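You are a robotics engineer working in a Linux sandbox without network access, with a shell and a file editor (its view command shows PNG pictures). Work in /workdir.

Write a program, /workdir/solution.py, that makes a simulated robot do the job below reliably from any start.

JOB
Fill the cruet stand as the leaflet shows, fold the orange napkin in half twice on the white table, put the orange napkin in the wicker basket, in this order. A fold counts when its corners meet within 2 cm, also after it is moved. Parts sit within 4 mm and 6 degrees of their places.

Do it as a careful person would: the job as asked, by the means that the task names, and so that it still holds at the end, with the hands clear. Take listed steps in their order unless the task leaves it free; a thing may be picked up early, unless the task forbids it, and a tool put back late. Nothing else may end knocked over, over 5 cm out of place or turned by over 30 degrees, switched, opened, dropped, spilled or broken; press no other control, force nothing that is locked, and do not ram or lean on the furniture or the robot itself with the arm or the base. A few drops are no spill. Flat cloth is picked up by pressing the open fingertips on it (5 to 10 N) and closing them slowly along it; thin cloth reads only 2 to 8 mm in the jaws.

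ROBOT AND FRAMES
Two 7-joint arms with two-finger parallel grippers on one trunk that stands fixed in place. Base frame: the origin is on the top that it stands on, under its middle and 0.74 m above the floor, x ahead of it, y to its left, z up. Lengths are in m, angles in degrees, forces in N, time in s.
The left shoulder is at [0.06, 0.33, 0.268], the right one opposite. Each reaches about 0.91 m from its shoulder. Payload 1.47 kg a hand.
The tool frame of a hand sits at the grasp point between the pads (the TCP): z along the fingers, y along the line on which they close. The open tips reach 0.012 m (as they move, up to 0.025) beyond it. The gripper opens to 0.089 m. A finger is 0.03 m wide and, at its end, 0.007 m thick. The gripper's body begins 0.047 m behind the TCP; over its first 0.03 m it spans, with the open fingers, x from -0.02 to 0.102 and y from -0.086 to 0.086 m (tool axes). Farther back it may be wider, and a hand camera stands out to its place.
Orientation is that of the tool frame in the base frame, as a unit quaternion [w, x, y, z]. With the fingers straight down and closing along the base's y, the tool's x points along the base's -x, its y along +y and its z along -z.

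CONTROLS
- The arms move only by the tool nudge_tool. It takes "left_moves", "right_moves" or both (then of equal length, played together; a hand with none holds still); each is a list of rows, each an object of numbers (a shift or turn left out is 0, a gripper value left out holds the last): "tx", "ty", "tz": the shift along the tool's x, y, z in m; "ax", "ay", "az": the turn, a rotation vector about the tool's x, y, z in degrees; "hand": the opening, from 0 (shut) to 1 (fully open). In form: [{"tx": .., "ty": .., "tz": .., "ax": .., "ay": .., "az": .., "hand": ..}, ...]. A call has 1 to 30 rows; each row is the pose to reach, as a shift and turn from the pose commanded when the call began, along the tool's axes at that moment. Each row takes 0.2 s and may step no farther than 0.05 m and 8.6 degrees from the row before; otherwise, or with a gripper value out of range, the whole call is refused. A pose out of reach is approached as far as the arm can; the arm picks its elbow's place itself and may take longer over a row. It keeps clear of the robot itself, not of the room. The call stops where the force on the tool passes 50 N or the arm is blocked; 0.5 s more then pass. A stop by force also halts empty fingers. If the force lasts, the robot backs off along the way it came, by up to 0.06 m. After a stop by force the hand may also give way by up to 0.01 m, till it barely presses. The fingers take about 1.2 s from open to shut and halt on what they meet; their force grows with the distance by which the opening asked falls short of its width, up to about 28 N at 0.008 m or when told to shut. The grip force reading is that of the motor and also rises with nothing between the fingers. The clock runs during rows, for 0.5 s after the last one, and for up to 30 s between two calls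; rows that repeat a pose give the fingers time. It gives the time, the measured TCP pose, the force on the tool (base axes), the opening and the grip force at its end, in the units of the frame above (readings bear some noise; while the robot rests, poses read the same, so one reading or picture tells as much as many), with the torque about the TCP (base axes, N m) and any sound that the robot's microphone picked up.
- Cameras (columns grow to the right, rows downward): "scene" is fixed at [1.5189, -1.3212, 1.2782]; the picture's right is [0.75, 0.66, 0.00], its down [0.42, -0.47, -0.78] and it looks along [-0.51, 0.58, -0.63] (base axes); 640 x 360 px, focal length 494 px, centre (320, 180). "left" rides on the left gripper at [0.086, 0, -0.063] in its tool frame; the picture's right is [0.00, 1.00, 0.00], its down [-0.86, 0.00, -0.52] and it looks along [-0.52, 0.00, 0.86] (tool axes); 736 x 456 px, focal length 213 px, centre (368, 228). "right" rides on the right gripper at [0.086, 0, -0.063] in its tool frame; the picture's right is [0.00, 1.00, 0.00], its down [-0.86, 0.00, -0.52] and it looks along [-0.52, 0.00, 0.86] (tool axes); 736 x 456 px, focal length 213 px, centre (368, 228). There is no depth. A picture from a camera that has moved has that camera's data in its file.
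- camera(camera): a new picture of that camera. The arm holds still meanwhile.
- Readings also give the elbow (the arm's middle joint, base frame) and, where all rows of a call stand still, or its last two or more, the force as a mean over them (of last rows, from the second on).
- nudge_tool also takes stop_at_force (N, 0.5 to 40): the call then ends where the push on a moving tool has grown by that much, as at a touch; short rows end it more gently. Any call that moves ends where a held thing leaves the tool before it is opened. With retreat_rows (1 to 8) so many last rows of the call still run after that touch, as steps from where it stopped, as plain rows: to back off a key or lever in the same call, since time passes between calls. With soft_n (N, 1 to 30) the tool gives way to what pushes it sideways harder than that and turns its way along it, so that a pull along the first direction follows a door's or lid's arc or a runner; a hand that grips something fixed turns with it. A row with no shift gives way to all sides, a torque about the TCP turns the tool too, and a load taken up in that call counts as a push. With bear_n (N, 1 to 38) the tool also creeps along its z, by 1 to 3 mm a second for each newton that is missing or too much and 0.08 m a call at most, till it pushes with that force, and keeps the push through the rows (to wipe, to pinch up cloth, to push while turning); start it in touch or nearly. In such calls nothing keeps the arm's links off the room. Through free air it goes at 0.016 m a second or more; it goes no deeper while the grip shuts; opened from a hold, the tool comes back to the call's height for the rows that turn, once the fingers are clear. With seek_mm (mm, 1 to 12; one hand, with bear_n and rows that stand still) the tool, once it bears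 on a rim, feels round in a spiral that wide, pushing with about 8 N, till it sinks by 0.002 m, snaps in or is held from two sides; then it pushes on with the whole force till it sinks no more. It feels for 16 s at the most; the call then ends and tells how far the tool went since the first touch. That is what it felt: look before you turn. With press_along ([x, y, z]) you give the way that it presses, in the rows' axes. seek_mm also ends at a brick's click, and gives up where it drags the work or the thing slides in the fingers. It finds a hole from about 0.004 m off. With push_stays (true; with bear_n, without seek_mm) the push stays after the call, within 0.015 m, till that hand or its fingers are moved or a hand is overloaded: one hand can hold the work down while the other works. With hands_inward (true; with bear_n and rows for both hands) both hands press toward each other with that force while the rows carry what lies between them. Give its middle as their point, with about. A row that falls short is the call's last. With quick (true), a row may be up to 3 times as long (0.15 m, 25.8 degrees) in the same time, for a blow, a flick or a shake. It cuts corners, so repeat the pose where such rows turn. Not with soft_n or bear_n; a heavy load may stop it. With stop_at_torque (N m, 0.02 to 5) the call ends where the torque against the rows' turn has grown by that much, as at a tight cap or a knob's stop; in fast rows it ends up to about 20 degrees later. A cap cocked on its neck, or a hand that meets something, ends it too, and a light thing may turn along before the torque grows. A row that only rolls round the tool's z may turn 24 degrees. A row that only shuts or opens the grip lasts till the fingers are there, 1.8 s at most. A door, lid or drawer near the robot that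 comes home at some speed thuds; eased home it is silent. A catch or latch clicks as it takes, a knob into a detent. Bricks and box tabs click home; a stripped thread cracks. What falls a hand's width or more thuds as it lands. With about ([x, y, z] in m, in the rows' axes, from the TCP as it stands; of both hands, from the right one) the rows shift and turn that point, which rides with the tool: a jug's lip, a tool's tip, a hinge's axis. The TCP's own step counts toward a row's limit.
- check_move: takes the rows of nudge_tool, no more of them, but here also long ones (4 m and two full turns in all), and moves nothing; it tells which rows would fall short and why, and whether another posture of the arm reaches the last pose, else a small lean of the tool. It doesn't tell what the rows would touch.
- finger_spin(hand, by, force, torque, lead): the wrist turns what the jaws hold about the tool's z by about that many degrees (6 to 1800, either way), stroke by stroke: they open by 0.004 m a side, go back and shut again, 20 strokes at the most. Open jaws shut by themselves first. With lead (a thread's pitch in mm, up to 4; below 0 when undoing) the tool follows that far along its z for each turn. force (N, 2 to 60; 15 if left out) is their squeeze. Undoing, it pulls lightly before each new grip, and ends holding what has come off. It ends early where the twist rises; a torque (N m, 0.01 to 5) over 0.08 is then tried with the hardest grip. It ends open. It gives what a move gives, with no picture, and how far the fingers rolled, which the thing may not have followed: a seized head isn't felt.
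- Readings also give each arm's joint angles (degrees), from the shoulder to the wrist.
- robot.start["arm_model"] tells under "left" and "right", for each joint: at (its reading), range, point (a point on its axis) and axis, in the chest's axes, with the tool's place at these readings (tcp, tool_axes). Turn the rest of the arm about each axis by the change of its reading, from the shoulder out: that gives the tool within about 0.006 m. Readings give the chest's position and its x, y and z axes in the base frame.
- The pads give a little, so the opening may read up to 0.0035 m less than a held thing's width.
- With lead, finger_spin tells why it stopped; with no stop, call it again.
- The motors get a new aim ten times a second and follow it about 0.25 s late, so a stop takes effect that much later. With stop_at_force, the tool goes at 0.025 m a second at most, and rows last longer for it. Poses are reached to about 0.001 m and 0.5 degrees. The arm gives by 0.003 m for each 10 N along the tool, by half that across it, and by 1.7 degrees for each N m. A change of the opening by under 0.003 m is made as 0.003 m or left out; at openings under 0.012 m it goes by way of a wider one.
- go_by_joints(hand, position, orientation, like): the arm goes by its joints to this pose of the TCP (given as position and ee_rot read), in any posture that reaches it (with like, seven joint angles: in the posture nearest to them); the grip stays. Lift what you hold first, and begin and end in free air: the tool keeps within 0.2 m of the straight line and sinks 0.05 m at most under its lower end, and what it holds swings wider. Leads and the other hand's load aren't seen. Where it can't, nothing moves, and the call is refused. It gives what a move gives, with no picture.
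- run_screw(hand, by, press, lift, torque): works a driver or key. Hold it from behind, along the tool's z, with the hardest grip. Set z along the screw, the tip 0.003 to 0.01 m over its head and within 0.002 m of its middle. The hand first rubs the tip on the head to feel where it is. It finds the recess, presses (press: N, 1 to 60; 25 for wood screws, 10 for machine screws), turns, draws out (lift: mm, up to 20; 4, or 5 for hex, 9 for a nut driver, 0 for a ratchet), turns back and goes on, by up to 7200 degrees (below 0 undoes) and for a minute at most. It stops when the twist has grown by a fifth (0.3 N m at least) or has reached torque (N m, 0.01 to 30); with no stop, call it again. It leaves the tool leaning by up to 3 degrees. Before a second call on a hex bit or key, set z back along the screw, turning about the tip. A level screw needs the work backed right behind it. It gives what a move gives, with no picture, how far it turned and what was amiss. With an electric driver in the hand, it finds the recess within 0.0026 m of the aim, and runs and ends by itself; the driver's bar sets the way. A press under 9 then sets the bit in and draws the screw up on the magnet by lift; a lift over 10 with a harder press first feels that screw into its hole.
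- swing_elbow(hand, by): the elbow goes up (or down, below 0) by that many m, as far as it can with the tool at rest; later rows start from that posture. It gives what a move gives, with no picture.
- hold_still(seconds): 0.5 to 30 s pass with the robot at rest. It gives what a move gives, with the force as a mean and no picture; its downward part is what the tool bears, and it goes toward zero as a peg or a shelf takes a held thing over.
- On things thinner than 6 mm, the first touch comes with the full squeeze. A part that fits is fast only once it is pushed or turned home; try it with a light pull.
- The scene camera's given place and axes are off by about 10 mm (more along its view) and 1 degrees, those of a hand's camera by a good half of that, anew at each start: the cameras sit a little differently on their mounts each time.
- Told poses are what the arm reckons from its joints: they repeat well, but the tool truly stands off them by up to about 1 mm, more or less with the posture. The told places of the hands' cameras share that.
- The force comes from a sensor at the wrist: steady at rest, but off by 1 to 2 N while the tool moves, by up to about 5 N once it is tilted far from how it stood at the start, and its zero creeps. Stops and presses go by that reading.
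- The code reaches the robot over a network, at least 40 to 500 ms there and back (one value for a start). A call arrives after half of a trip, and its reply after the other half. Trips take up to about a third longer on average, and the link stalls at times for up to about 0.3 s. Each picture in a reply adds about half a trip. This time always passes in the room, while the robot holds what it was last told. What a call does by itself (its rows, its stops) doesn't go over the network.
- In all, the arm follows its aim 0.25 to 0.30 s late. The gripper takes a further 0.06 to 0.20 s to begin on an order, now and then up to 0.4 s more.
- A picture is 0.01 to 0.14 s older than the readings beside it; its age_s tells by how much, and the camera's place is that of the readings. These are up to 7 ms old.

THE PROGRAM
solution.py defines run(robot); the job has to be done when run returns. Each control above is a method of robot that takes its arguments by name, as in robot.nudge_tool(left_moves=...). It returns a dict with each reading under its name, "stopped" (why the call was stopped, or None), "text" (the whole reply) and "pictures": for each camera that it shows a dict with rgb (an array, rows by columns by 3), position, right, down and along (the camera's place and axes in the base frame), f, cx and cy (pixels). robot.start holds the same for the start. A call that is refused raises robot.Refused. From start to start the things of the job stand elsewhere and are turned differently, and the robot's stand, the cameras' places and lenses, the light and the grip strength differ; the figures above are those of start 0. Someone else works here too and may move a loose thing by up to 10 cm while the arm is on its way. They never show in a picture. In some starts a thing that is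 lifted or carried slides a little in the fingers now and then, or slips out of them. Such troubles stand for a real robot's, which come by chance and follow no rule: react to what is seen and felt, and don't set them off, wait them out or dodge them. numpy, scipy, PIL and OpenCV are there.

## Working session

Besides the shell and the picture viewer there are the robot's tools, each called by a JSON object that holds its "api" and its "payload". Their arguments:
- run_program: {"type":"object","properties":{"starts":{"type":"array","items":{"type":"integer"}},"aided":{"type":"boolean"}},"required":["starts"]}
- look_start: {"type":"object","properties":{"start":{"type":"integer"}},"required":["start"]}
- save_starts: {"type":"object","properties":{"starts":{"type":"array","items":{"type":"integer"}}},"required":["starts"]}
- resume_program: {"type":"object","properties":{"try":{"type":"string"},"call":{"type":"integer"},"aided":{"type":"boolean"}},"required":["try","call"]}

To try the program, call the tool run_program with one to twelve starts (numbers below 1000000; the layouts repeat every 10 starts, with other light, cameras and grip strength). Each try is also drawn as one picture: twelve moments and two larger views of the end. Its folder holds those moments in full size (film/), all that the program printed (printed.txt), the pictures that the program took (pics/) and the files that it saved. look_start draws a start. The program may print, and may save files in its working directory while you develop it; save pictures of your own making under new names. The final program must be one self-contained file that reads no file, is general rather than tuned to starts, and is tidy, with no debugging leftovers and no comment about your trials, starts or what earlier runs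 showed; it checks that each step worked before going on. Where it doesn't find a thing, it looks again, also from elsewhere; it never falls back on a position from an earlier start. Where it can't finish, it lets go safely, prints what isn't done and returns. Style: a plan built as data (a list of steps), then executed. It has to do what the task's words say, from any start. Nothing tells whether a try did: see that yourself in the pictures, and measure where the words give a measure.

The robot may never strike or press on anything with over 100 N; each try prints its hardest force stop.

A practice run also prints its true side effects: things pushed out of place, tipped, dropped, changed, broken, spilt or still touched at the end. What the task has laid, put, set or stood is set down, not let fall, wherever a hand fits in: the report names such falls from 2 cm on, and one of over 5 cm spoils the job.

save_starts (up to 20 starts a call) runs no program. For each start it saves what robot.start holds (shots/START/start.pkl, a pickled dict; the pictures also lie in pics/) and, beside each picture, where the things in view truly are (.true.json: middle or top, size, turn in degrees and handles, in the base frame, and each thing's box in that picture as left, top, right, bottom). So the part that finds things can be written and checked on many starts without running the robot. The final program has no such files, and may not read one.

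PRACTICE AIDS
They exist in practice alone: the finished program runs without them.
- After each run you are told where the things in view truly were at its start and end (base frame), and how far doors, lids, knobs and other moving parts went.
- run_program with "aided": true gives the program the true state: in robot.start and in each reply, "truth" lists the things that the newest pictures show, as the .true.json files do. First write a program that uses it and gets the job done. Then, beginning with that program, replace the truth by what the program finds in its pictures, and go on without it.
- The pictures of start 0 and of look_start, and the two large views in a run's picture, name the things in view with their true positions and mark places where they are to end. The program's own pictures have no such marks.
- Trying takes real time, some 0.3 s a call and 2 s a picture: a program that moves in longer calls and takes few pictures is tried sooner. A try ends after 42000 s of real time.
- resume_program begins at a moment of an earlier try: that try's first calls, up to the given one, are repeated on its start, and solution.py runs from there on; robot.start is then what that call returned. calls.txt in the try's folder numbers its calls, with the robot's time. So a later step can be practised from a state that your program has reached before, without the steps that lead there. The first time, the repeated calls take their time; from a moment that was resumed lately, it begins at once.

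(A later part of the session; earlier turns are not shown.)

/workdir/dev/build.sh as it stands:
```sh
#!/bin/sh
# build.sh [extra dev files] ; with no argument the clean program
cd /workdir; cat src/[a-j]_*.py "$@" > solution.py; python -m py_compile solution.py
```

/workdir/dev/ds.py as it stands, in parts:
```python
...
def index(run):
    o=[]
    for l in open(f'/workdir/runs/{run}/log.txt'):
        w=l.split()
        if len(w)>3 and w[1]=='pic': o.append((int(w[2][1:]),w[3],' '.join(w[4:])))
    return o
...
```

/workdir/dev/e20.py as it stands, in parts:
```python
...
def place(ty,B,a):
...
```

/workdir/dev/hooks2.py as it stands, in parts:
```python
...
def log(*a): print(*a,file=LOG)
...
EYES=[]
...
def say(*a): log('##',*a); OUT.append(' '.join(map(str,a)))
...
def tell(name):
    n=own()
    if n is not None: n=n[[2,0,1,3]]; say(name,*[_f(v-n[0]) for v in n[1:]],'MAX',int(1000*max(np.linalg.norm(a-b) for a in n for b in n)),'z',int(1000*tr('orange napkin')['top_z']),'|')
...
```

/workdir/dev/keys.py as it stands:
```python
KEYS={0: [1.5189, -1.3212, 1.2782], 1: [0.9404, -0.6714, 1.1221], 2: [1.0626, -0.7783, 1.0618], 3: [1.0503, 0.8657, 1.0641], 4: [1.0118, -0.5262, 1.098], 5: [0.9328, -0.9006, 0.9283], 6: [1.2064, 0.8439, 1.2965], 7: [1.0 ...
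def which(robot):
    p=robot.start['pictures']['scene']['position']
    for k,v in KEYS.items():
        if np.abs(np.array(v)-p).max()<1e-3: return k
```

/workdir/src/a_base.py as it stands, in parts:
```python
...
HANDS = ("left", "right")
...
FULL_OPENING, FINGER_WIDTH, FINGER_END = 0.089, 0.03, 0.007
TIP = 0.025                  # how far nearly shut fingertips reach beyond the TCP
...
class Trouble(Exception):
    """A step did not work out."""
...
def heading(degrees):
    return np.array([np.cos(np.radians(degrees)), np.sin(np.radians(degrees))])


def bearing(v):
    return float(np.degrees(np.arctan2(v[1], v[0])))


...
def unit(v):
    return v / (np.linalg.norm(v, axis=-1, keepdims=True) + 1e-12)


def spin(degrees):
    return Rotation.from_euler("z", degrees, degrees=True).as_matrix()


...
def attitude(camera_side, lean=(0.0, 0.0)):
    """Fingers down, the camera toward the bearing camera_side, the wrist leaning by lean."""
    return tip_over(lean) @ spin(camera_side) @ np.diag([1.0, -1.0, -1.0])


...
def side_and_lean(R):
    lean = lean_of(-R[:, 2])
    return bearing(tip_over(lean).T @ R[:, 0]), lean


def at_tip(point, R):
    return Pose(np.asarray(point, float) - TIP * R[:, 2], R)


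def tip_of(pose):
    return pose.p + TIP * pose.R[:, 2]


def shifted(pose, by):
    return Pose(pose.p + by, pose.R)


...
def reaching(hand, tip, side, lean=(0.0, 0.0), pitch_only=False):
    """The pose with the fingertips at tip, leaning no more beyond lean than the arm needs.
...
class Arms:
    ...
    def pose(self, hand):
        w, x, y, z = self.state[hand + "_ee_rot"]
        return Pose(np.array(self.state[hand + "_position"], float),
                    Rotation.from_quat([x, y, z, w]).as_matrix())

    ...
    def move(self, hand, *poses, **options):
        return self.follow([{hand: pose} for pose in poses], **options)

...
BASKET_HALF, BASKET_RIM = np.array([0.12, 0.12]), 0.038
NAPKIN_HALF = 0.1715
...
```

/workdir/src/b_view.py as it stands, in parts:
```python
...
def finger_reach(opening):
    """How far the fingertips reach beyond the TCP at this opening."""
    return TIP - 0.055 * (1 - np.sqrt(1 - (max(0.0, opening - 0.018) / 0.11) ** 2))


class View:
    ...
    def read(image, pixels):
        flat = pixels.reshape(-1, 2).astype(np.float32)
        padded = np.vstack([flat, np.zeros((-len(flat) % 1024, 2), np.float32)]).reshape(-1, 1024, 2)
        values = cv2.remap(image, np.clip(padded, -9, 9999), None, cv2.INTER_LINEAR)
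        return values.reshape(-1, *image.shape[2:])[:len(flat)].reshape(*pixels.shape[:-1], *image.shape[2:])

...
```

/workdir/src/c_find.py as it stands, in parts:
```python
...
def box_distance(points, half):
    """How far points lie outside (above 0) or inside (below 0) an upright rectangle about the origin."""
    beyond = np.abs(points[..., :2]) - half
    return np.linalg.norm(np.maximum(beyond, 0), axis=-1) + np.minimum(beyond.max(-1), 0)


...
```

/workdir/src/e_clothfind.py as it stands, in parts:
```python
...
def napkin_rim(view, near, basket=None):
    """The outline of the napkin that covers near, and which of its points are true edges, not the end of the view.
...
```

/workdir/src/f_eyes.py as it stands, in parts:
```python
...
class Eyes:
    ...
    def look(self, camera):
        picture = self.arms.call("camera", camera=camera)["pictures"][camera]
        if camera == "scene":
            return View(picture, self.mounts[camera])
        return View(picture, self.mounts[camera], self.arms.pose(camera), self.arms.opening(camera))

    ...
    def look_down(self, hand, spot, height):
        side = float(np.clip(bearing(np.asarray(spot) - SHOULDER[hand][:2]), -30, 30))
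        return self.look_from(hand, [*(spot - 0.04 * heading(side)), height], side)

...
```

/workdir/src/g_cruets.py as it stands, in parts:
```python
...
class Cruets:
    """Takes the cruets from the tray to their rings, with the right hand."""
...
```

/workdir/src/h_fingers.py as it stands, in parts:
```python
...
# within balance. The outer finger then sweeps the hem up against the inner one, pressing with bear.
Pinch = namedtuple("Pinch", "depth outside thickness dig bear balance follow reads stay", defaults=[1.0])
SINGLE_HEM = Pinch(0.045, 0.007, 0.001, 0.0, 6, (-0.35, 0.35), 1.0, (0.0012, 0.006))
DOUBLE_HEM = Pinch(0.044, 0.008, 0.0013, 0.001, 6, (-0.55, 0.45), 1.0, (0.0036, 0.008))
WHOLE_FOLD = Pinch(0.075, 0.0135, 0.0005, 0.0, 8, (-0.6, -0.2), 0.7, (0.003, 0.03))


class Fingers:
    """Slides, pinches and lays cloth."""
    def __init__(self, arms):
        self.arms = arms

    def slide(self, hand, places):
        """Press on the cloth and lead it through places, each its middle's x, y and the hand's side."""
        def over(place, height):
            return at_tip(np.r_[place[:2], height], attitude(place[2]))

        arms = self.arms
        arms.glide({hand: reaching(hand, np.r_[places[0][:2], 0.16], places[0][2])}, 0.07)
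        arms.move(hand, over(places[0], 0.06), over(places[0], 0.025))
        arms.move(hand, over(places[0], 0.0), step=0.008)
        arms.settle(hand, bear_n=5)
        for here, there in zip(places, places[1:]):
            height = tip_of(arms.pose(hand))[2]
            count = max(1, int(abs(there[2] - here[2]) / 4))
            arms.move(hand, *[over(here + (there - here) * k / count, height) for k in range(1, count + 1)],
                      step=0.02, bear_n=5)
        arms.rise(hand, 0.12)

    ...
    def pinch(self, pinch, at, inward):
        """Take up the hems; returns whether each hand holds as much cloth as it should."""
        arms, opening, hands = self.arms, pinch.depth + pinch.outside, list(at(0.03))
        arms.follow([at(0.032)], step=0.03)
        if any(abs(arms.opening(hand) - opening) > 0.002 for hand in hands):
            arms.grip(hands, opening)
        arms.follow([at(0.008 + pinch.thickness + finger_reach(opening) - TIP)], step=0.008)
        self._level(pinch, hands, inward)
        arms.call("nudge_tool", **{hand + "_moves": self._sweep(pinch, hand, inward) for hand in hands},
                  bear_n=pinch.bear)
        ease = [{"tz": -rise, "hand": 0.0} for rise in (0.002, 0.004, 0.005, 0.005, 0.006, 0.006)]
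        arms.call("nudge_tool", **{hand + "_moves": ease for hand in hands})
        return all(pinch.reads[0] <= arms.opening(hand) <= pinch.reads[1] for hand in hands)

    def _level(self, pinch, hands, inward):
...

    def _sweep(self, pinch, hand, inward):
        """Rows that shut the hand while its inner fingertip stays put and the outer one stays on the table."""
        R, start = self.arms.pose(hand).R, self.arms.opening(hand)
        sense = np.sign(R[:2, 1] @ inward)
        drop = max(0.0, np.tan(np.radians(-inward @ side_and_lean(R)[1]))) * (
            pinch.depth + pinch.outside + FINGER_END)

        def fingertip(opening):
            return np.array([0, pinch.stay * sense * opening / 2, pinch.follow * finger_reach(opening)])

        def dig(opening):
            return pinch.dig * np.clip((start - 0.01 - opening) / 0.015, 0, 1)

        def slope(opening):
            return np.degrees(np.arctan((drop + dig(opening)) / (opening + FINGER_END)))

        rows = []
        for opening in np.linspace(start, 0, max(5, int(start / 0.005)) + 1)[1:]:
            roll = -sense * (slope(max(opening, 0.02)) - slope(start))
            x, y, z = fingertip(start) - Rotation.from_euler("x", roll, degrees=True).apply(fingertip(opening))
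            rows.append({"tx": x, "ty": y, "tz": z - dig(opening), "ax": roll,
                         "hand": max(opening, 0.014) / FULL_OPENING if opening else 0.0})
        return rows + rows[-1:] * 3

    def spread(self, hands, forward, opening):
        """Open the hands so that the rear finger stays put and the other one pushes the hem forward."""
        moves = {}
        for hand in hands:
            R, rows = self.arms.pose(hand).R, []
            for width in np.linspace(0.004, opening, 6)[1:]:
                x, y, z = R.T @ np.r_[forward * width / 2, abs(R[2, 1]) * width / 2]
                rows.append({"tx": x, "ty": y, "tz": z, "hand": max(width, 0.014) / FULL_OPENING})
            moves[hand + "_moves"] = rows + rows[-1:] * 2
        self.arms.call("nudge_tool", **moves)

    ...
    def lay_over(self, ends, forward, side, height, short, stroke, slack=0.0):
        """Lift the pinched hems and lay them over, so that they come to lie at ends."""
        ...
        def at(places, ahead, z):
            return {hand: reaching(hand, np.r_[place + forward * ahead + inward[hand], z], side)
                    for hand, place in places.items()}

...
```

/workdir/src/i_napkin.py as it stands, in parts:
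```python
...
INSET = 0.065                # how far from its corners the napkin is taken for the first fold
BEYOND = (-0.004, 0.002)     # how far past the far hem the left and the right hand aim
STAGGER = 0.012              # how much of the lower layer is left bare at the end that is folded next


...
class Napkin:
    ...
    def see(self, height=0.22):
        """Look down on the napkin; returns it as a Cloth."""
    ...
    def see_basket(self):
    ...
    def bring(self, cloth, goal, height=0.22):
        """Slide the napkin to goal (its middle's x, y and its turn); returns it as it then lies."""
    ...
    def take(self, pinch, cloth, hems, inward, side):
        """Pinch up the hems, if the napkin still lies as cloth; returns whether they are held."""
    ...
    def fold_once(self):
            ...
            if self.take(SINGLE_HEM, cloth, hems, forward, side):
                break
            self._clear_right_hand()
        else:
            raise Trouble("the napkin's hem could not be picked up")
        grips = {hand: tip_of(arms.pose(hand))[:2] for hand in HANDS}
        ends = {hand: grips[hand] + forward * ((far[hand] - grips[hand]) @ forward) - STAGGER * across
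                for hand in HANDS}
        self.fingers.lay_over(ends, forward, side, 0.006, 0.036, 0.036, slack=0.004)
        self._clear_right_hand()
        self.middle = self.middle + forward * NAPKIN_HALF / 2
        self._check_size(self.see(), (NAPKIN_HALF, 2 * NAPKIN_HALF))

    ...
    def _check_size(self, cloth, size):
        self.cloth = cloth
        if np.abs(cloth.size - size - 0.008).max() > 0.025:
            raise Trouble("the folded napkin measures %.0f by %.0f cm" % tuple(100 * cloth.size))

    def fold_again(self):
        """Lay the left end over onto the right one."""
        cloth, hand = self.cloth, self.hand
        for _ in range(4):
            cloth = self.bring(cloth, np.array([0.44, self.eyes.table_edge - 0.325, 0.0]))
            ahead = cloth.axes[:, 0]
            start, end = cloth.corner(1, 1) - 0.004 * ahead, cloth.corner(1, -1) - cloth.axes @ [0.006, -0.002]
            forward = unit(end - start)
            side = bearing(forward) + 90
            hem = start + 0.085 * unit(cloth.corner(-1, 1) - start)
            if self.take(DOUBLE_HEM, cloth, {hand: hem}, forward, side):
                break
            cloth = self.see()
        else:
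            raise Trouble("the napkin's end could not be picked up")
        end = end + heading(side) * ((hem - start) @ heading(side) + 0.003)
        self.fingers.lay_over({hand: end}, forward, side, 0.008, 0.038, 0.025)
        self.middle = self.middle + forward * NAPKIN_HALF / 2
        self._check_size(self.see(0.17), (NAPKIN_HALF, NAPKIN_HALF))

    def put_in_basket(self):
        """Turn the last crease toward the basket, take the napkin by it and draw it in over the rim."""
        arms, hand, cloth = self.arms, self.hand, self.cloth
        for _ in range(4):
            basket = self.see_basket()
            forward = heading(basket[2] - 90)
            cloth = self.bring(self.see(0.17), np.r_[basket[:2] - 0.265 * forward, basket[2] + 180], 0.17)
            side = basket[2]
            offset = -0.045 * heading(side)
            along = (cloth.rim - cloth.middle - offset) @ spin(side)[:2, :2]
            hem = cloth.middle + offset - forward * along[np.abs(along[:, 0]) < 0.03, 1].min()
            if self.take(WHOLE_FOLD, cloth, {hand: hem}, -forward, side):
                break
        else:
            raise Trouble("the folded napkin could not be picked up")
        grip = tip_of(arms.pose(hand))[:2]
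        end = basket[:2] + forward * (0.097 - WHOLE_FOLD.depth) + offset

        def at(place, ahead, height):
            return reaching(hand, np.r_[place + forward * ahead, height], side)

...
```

```bash
cd /workdir && cp -r src dev/src_ctx11 && python - <<'E'
import re
p='src/h_fingers.py'; s=open(p).read()
s=s.replace('''Pinch = namedtuple("Pinch", "depth outside thickness dig bear balance follow reads stay", defaults=[1.0])
SINGLE_HEM = Pinch(0.045, 0.007, 0.001, 0.0, 6, (-0.35, 0.35), 1.0, (0.0012, 0.006))
DOUBLE_HEM = Pinch(0.044, 0.008, 0.0013, 0.001, 6, (-0.55, 0.45), 1.0, (0.0036, 0.008))
WHOLE_FOLD = Pinch(0.075, 0.0135, 0.0005, 0.0, 8, (-0.6, -0.2), 0.7, (0.003, 0.03))
''','''Pinch = namedtuple("Pinch", "depth outside thickness bear balance follow reads")
SINGLE_HEM = Pinch(0.045, 0.007, 0.001, 6, (-0.35, 0.35), 1.0, (0.0012, 0.006))
DOUBLE_HEM = Pinch(0.045, 0.008, 0.0014, 6, (-0.4, 0.4), 1.0, (0.0036, 0.008))
CLOSED_CORNER = Pinch(0.045, 0.012, 0.0015, 8, (-0.6, -0.1), 0.7, (0.003, 0.03))
''')
s=s.replace('''        self.arms = arms

    def slide''','''        self.arms = arms
        self.table = dict.fromkeys(HANDS, 0.0)   # the height at which each hand last felt the table

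    def slide''')
s=s.replace('''            return at_tip(np.r_[place[:2], height], attitude(place[2]))
''','''            return reaching(hand, np.r_[place[:2], height], place[2], pitch_only=True)
''')
s=s.replace('''            height = tip_of(arms.pose(hand))[2]
''','''            height = lowest(arms.pose(hand))
''')
s=s.replace('''        self._level(pinch, hands, inward)
        arms.call''','''        self._level(pinch, hands, inward)
        for hand in hands:
            self.table[hand] = lowest(arms.pose(hand)) + TIP - finger_reach(opening) - 0.0006
        arms.call''')
a=s.index('    def _sweep'); b=s.index('    def spread')
s=s[:a]+'''    def _sweep(self, pinch, hand, inward):
        """Rows that shut the hand while its inner fingertip stays put and the outer one stays on the table."""
        R, start = self.arms.pose(hand).R, self.arms.opening(hand)
        sense = np.sign(R[:2, 1] @ inward)
        drop = max(0.0, np.tan(np.radians(-inward @ side_and_lean(R)[1]))) * (
            pinch.depth + pinch.outside + FINGER_END)

        def fingertip(opening):
            return np.array([0, sense * opening / 2, pinch.follow * finger_reach(opening)])

        def slope(opening):
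            return np.degrees(np.arctan(drop / (opening + FINGER_END)))

        rows = []
        for opening in np.linspace(start, 0, int(start / 0.005) + 1)[1:]:
            roll = -sense * (slope(max(opening, 0.02)) - slope(start))
            x, y, z = fingertip(start) - Rotation.from_euler("x", roll, degrees=True).apply(fingertip(opening))
            rows.append({"tx": x, "ty": y, "tz": z, "ax": roll,
                         "hand": max(opening, 0.014) / FULL_OPENING if opening else 0.0})
        return rows + rows[-1:] * 3

'''+s[b:]
s=s.replace('''            return {hand: reaching(hand, np.r_[place + forward * ahead + inward[hand], z], side)
''','''            return {hand: reaching(hand, np.r_[place + forward * ahead + inward[hand], z + self.table[hand]], side)
''')
open(p,'w').write(s)

p='src/a_base.py'; s=open(p).read()
s=s.replace('''def shifted(pose''','''def lowest(pose):
    """The height of the fingertips' lowest edge."""
    return tip_of(pose)[2] - FINGER_WIDTH / 2 * abs(pose.R[2, 0])


def shifted(pose''')
open(p,'w').write(s)

p='src/i_napkin.py'; s=open(p).read()
s=s.replace('''BEYOND = (-0.004, 0.002)     # how far past the far hem the left and the right hand aim
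STAGGER = 0.012              # how much of the lower layer is left bare at the end that is folded next
''','''BEYOND = (-0.002, 0.002)     # how far past the far hem the left and the right hand aim
STAGGER = 0.006              # how far to the right they aim, so that the layers end flush on that side
SLACK = 0.0
SHORT2, LATERAL2, HIGH = 0.035, 0.0, 0.11
''')
s=s.replace("side, 0.006, 0.036, 0.036, slack=0.004)","side, 0.0065, 0.036, 0.036, slack=SLACK)")
a=s.index('    def fold_again')
s=s[:a]+'''    def fold_again(self):
        """Lay the right end over onto the left one."""
        cloth, hand = self.cloth, self.hand
        for _ in range(4):
            cloth = self.bring(cloth, np.array([0.44, self.eyes.table_edge - 0.325, 0.0]))
            start, end = cloth.corner(1, -1), cloth.corner(1, 1)
            forward = unit(end - start)
            side = bearing(forward) - 90
            hem = start + 0.085 * unit(cloth.corner(-1, -1) - start)
            if self.take(DOUBLE_HEM, cloth, {hand: hem}, forward, side):
                break
            cloth = self.see()
        else:
            raise Trouble("the napkin's end could not be picked up")
        end = end + heading(side) * ((hem - start) @ heading(side) + LATERAL2)
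        self.fingers.lay_over({hand: end}, forward, side, 0.0075, SHORT2, 0.025)
        self.middle = self.middle + forward * NAPKIN_HALF / 2
        self._check_size(self.see(0.17), (NAPKIN_HALF, NAPKIN_HALF))

    def put_in_basket(self):
        """Take the napkin by the corner where its creases meet, and draw it in over the rim."""
        arms, hand = self.arms, self.hand
        for _ in range(4):
            basket = self.see_basket()
            frame = spin(basket[2])[:2, :2]
            cloth = self.bring(self.see(0.17), np.r_[basket[:2] + frame @ [0.0, 0.292], basket[2] + 40], 0.17)
            forward = heading(cloth.turn - 135)
            corner = cloth.corner(-1, -1)
            corner = corner + forward * ((cloth.rim - corner) @ forward).max()
            if self.take(CLOSED_CORNER, cloth, {hand: corner}, -forward, cloth.turn - 45):
                break
        else:
            raise Trouble("the folded napkin could not be picked up")
        grip, via = tip_of(arms.pose(hand))[:2], basket[:2] + frame @ [0.03, 0.07]
        diagonal = heading(basket[2] - 135)
        end = basket[:2] + diagonal * (0.132 - CLOSED_CORNER.depth)

        def at(place, height, turned=1.0):
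            return reaching(hand, np.r_[place, height], cloth.turn - 45 + turned * (basket[2] - cloth.turn))

        arms.move(hand, at(grip, 0.04, 0), step=0.008)
        arms.move(hand, at(grip + 0.01 * forward, 0.075, 0), at((grip + via) / 2, HIGH, 0), at(via, HIGH, 0.6),
                  at(end - 0.075 * diagonal, HIGH), step=0.012)
        arms.move(hand, at(end - 0.025 * diagonal, 0.055), at(end, 0.018), step=0.01)
        self.fingers.spread([hand], diagonal, 0.036)
        rim, _ = napkin_rim(self.eyes.look_down(hand, basket[:2], 0.2), basket[:2])
        if rim is None or box_distance((rim - basket[:2]) @ frame, BASKET_HALF).max() > 0.005:
            raise Trouble("the napkin does not lie inside the basket")
'''
open(p,'w').write(s)
E
cat > dev/e28.py <<'E'

Cruets.survey=lambda s:None; Cruets.put_in_stand=lambda s,c:None
_ps=Fingers.pinch
def _pinch(s,p,at,inward):
    r=_ps(s,p,at,inward)
    if p is not SINGLE_HEM: EYES[0].look('left')
    if p is CLOSED_CORNER: tell('pinched')
    log('## table',s.table)
    return r
Fingers.pinch=_pinch
_sp=Fingers.spread
def _spread(s,hands,f,o):
    if o>0.035: EYES[0].look('left'); tell('down')
    _sp(s,hands,f,o)
Fingers.spread=_spread
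K=[0]; _run2=run
def run(robot):
    global STAGGER,SLACK,CLOSED_CORNER,HIGH
    K[0]=which(robot) or 0; i=sorted(KEYS).index(K[0])
    STAGGER,SLACK=[(0.007,0.0),(0.005,-0.002)][i%2]
    d=(0.045,0.036,0.045)[i%3]; HIGH=(0.11,0.11,0.085)[i%3]; CLOSED_CORNER=CLOSED_CORNER._replace(depth=d)
    say(STAGGER,SLACK,d,HIGH); _run2(robot)
E
cat dev/mock30.py | head -60
```

```text
import sys; sys.path.insert(0,'/workdir/dev')
from mock import *
import collide, io, contextlib, importlib, time
os.makedirs('/tmp/mock',exist_ok=True); os.chdir('/tmp/mock')
import solution as S
class M(Mock):
    def __init__(s,k):
        super().__init__(k); s.T={t['name']:t for t in s.start['truth']}; s.W=collide.world(s.T); s.near={}; s.calls=s.pics=0; s.st['time_s']=0
        ty=s.T['white table']['top'][1]; s.W['leaflet']=collide.cKDTree(collide.box((-.1,.1),(-.21,.21),(0,.265))*[0,1,1]+[0.25,ty-.35,0])
    def nudge_tool(s,left_moves=None,right_moves=None,**kw):
        st0=dict(s.st); n=len(left_moves or right_moves); tag=S.TAG(); s.calls+=1
        for i in sorted(set(list(range(1,n,3))+[n])):
            s.st=dict(st0); r=super().nudge_tool(left_moves and left_moves[:i],right_moves and right_moves[:i],**kw)
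            for h in ('left','right'):
                if abs(s.st[h+'_joint angles'][6])>165: s.near[tag+' J7'+h]=int(s.st[h+'_joint angles'][6])
                P=S.Pose(np.array(s.st[h+'_position']),Rot.from_quat(np.roll(s.st[h+'_ee_rot'],-1)).as_matrix())
                if (left_moves if h=='left' else right_moves):
                    k=dict(S.LEAST_ARM_RISE); S.LEAST_ARM_RISE[h]-=4
                    if not S.within_reach(h,P): s.near[tag+' reach'+h]=P.p.round(2).tolist()
                    S.LEAST_ARM_RISE.update(k)
            for name,d in collide.gaps(s.st,s.W).items():
                if d<0.012 and not ('put_in_stand' in tag and name=='r-stand'): key=tag+' '+name; s.near[key]=min(s.near.get(key,99),int(d*1000))
        if '_pick' in tag and (right_moves or [{}])[-1].get('hand')==0: s.st['right_opening']=sys._getframe(4).f_locals.get('kind',None).grasp_width if 'kind' in sys._getframe(4).f_locals else 0.025
        if 'pinch' in tag and (left_moves or [{}])[-1].get('hand')==0: s.st['left_opening']=s.st['right_opening']=0.004
        return dict(s.st)
    def camera(s,camera): s.pics+=1; return {'pictures':{camera:{'rgb':np.zeros((2,2,3),np.uint8)}}}
def patch(m):
    T=m.T; st=np.r_[T['cruet stand']['centre'][:2],T['cruet stand']['yaw']-90]; B=T['wicker basket inside']
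    N={'p':np.r_[T['orange napkin']['centre'][:2],0],'h':np.array([.1715,.1715])}
    S.View=lambda *a: S.namedtuple('V','hide_cruet')(lambda *a:0); S.spot_stand=S.fit_stand=S.fit_mount=lambda *a: st; S.fit_lines=lambda *a,**k:(st,1); S.find_basket=lambda v: np.r_[B['top'][:2],B['yaw']-90]
    S.find_cruet=lambda v,c,centre,reach,floor:(np.r_[centre[:2] if reach<.2 else next(t for n,t in T.items() if c.name in n)['centre'][:2],floor],.3)
    S.spot_napkin=lambda v:N['p'][:2]; S.find_table_edge=lambda v:T['white table']['top'][1]+.595
    def rim(v,near,basket=None):
        t=np.linspace(-1,1,150); e=t*0+1; P=np.vstack([np.c_[t,e],np.c_[t,-e],np.c_[e,t],np.c_[-e,t]])*N['h']@S.spin(N['p'][2])[:2,:2].T+(near if basket is None else N['p'][:2]); return P,np.ones(len(P),bool)
    S.napkin_rim=rim
    def slide(s,h,pl): O[0](s,h,pl); N['p']=N['p']+pl[-1]-pl[0]; m.near.setdefault('slides',[]).append(N['p'].round(3).tolist())
    def lay(s,ends,f,*a,**k): O[1](s,ends,f,*a,**k); N['p'][:2]+=f*.085; N['h']=np.array([.088,.1715 if len(ends)==2 else .088])
    S.Fingers.slide,S.Fingers.lay_over=slide,lay
O=S.Fingers.slide,S.Fingers.lay_over
for k in [int(a) for a in sys.argv[1:]] or range(10):
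    m=M(k); patch(m); o=io.StringIO(); S.OUT.clear(); t0=time.time()
    with contextlib.redirect_stdout(o): S.run(m)
    print(k,m.calls,m.pics,int(m.st['time_s']),'%.0fs'%(time.time()-t0),o.getvalue().strip()[:700].replace('The stand is filled, and the napkin lies folded in the basket.\n','OK '),m.near)
```

```bash
cd /workdir && dev/build.sh dev/hooks2.py && time python dev/mock30.py 2>&1 | cut -c1-900
```

```text
0 194 52 369 5s OK o 4.0 4.0  o 4.0  o 4.0 {'slides': [[0.4, 0.25, -25.0], [0.44, 0.245, 0.0], [0.68, 0.297, 44.0]], 'put_in_basket/spread/nudge_tool l-basket': 10}
1 205 54 385 6s OK peppe setdown o 4.0 4.0  o 4.0  o 4.0 {'slides': [[0.4, 0.33, -25.0], [0.44, 0.345, 0.0], [0.688, 0.379, 41.0]], 'put_in_basket/spread/nudge_tool l-basket': 10}
2 194 52 367 6s OK o 4.0 4.0  o 4.0  o 4.0 {'slides': [[0.41, 0.18, -25.0], [0.44, 0.145, 0.0], [0.709, 0.175, 38.0]], 'put_in_basket/nudge_tool reachleft': [0.68, -0.12, 0.14], 'put_in_basket/spread/nudge_tool l-basket': 7, 'put_in_basket/spread/nudge_tool l-stand': 11}
3 194 52 375 6s OK o 4.0 4.0  o 4.0  o 4.0 {'calibrate/nudge_tool J7left': -172, 'calibrate/park/glide/nudge_tool J7left': -166, 'slides': [[0.395, 0.405, -15.0], [0.44, 0.445, -0.0], [0.695, 0.418, 43.0]], 'fold_once/_clear_right_hand/rise/nudge_tool reachright': [0.45, 0.27, 0.23], 'put_in_basket/spread/nudge_tool l-basket': 10}
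4 193 52 364 6s OK o 4.0 4.0  o 4.0  o 4.0 {'calibrate/nudge_tool J7left': -169, 'slides': [[0.4, 0.375, -20.0], [0.44, 0.395, 0.0], [0.674, 0.45, 45.0]], 'fold_once/lay/lay_over/stroke/nudge_tool r-basket': 9, 'put_in_basket/spread/nudge_tool l-basket': 10}
5 194 52 372 6s OK o 4.0 4.0  o 4.0  o 4.0 {'slides': [[0.4, 0.28, -30.0], [0.44, 0.295, 0.0], [0.665, 0.282, 48.0]], 'put_in_basket/spread/nudge_tool l-basket': 9}
6 194 52 367 6s OK o 4.0 4.0  o 4.0  o 4.0 {'slides': [[0.395, 0.255, -25.0], [0.44, 0.245, 0.0], [0.683, 0.25, 42.0]], 'put_in_basket/spread/nudge_tool l-basket': 9}
7 194 52 367 5s OK o 4.0 4.0  o 4.0  o 4.0 {'slides': [[0.4, 0.25, -25.0], [0.44, 0.245, 0.0], [0.704, 0.283, 38.0]], 'put_in_basket/spread/nudge_tool l-basket': 10}
8 205 54 382 5s OK peppe setdown o 4.0 4.0  o 4.0  o 4.0 {'slides': [[0.4, 0.18, -30.0], [0.44, 0.145, 0.0], [0.646, 0.178, 50.0]], 'put_in_basket/spread/nudge_tool l-basket': 7}
9 205 54 384 5s OK peppe setdown o 4.0 4.0  o 4.0  o 4.0 {'slides': [[0.415, 0.18, -25.0], [0.44, 0.145, 0.0], [0.716, 0.203, 38.0]], 'put_in_basket/spread/nudge_tool l-basket': 7}
real	0m56.180s
user	0m55.868s
sys	0m0.228s
```

```bash
cd /workdir && dev/build.sh dev/hooks2.py dev/keys.py dev/e28.py
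```

```text
(no output)
```

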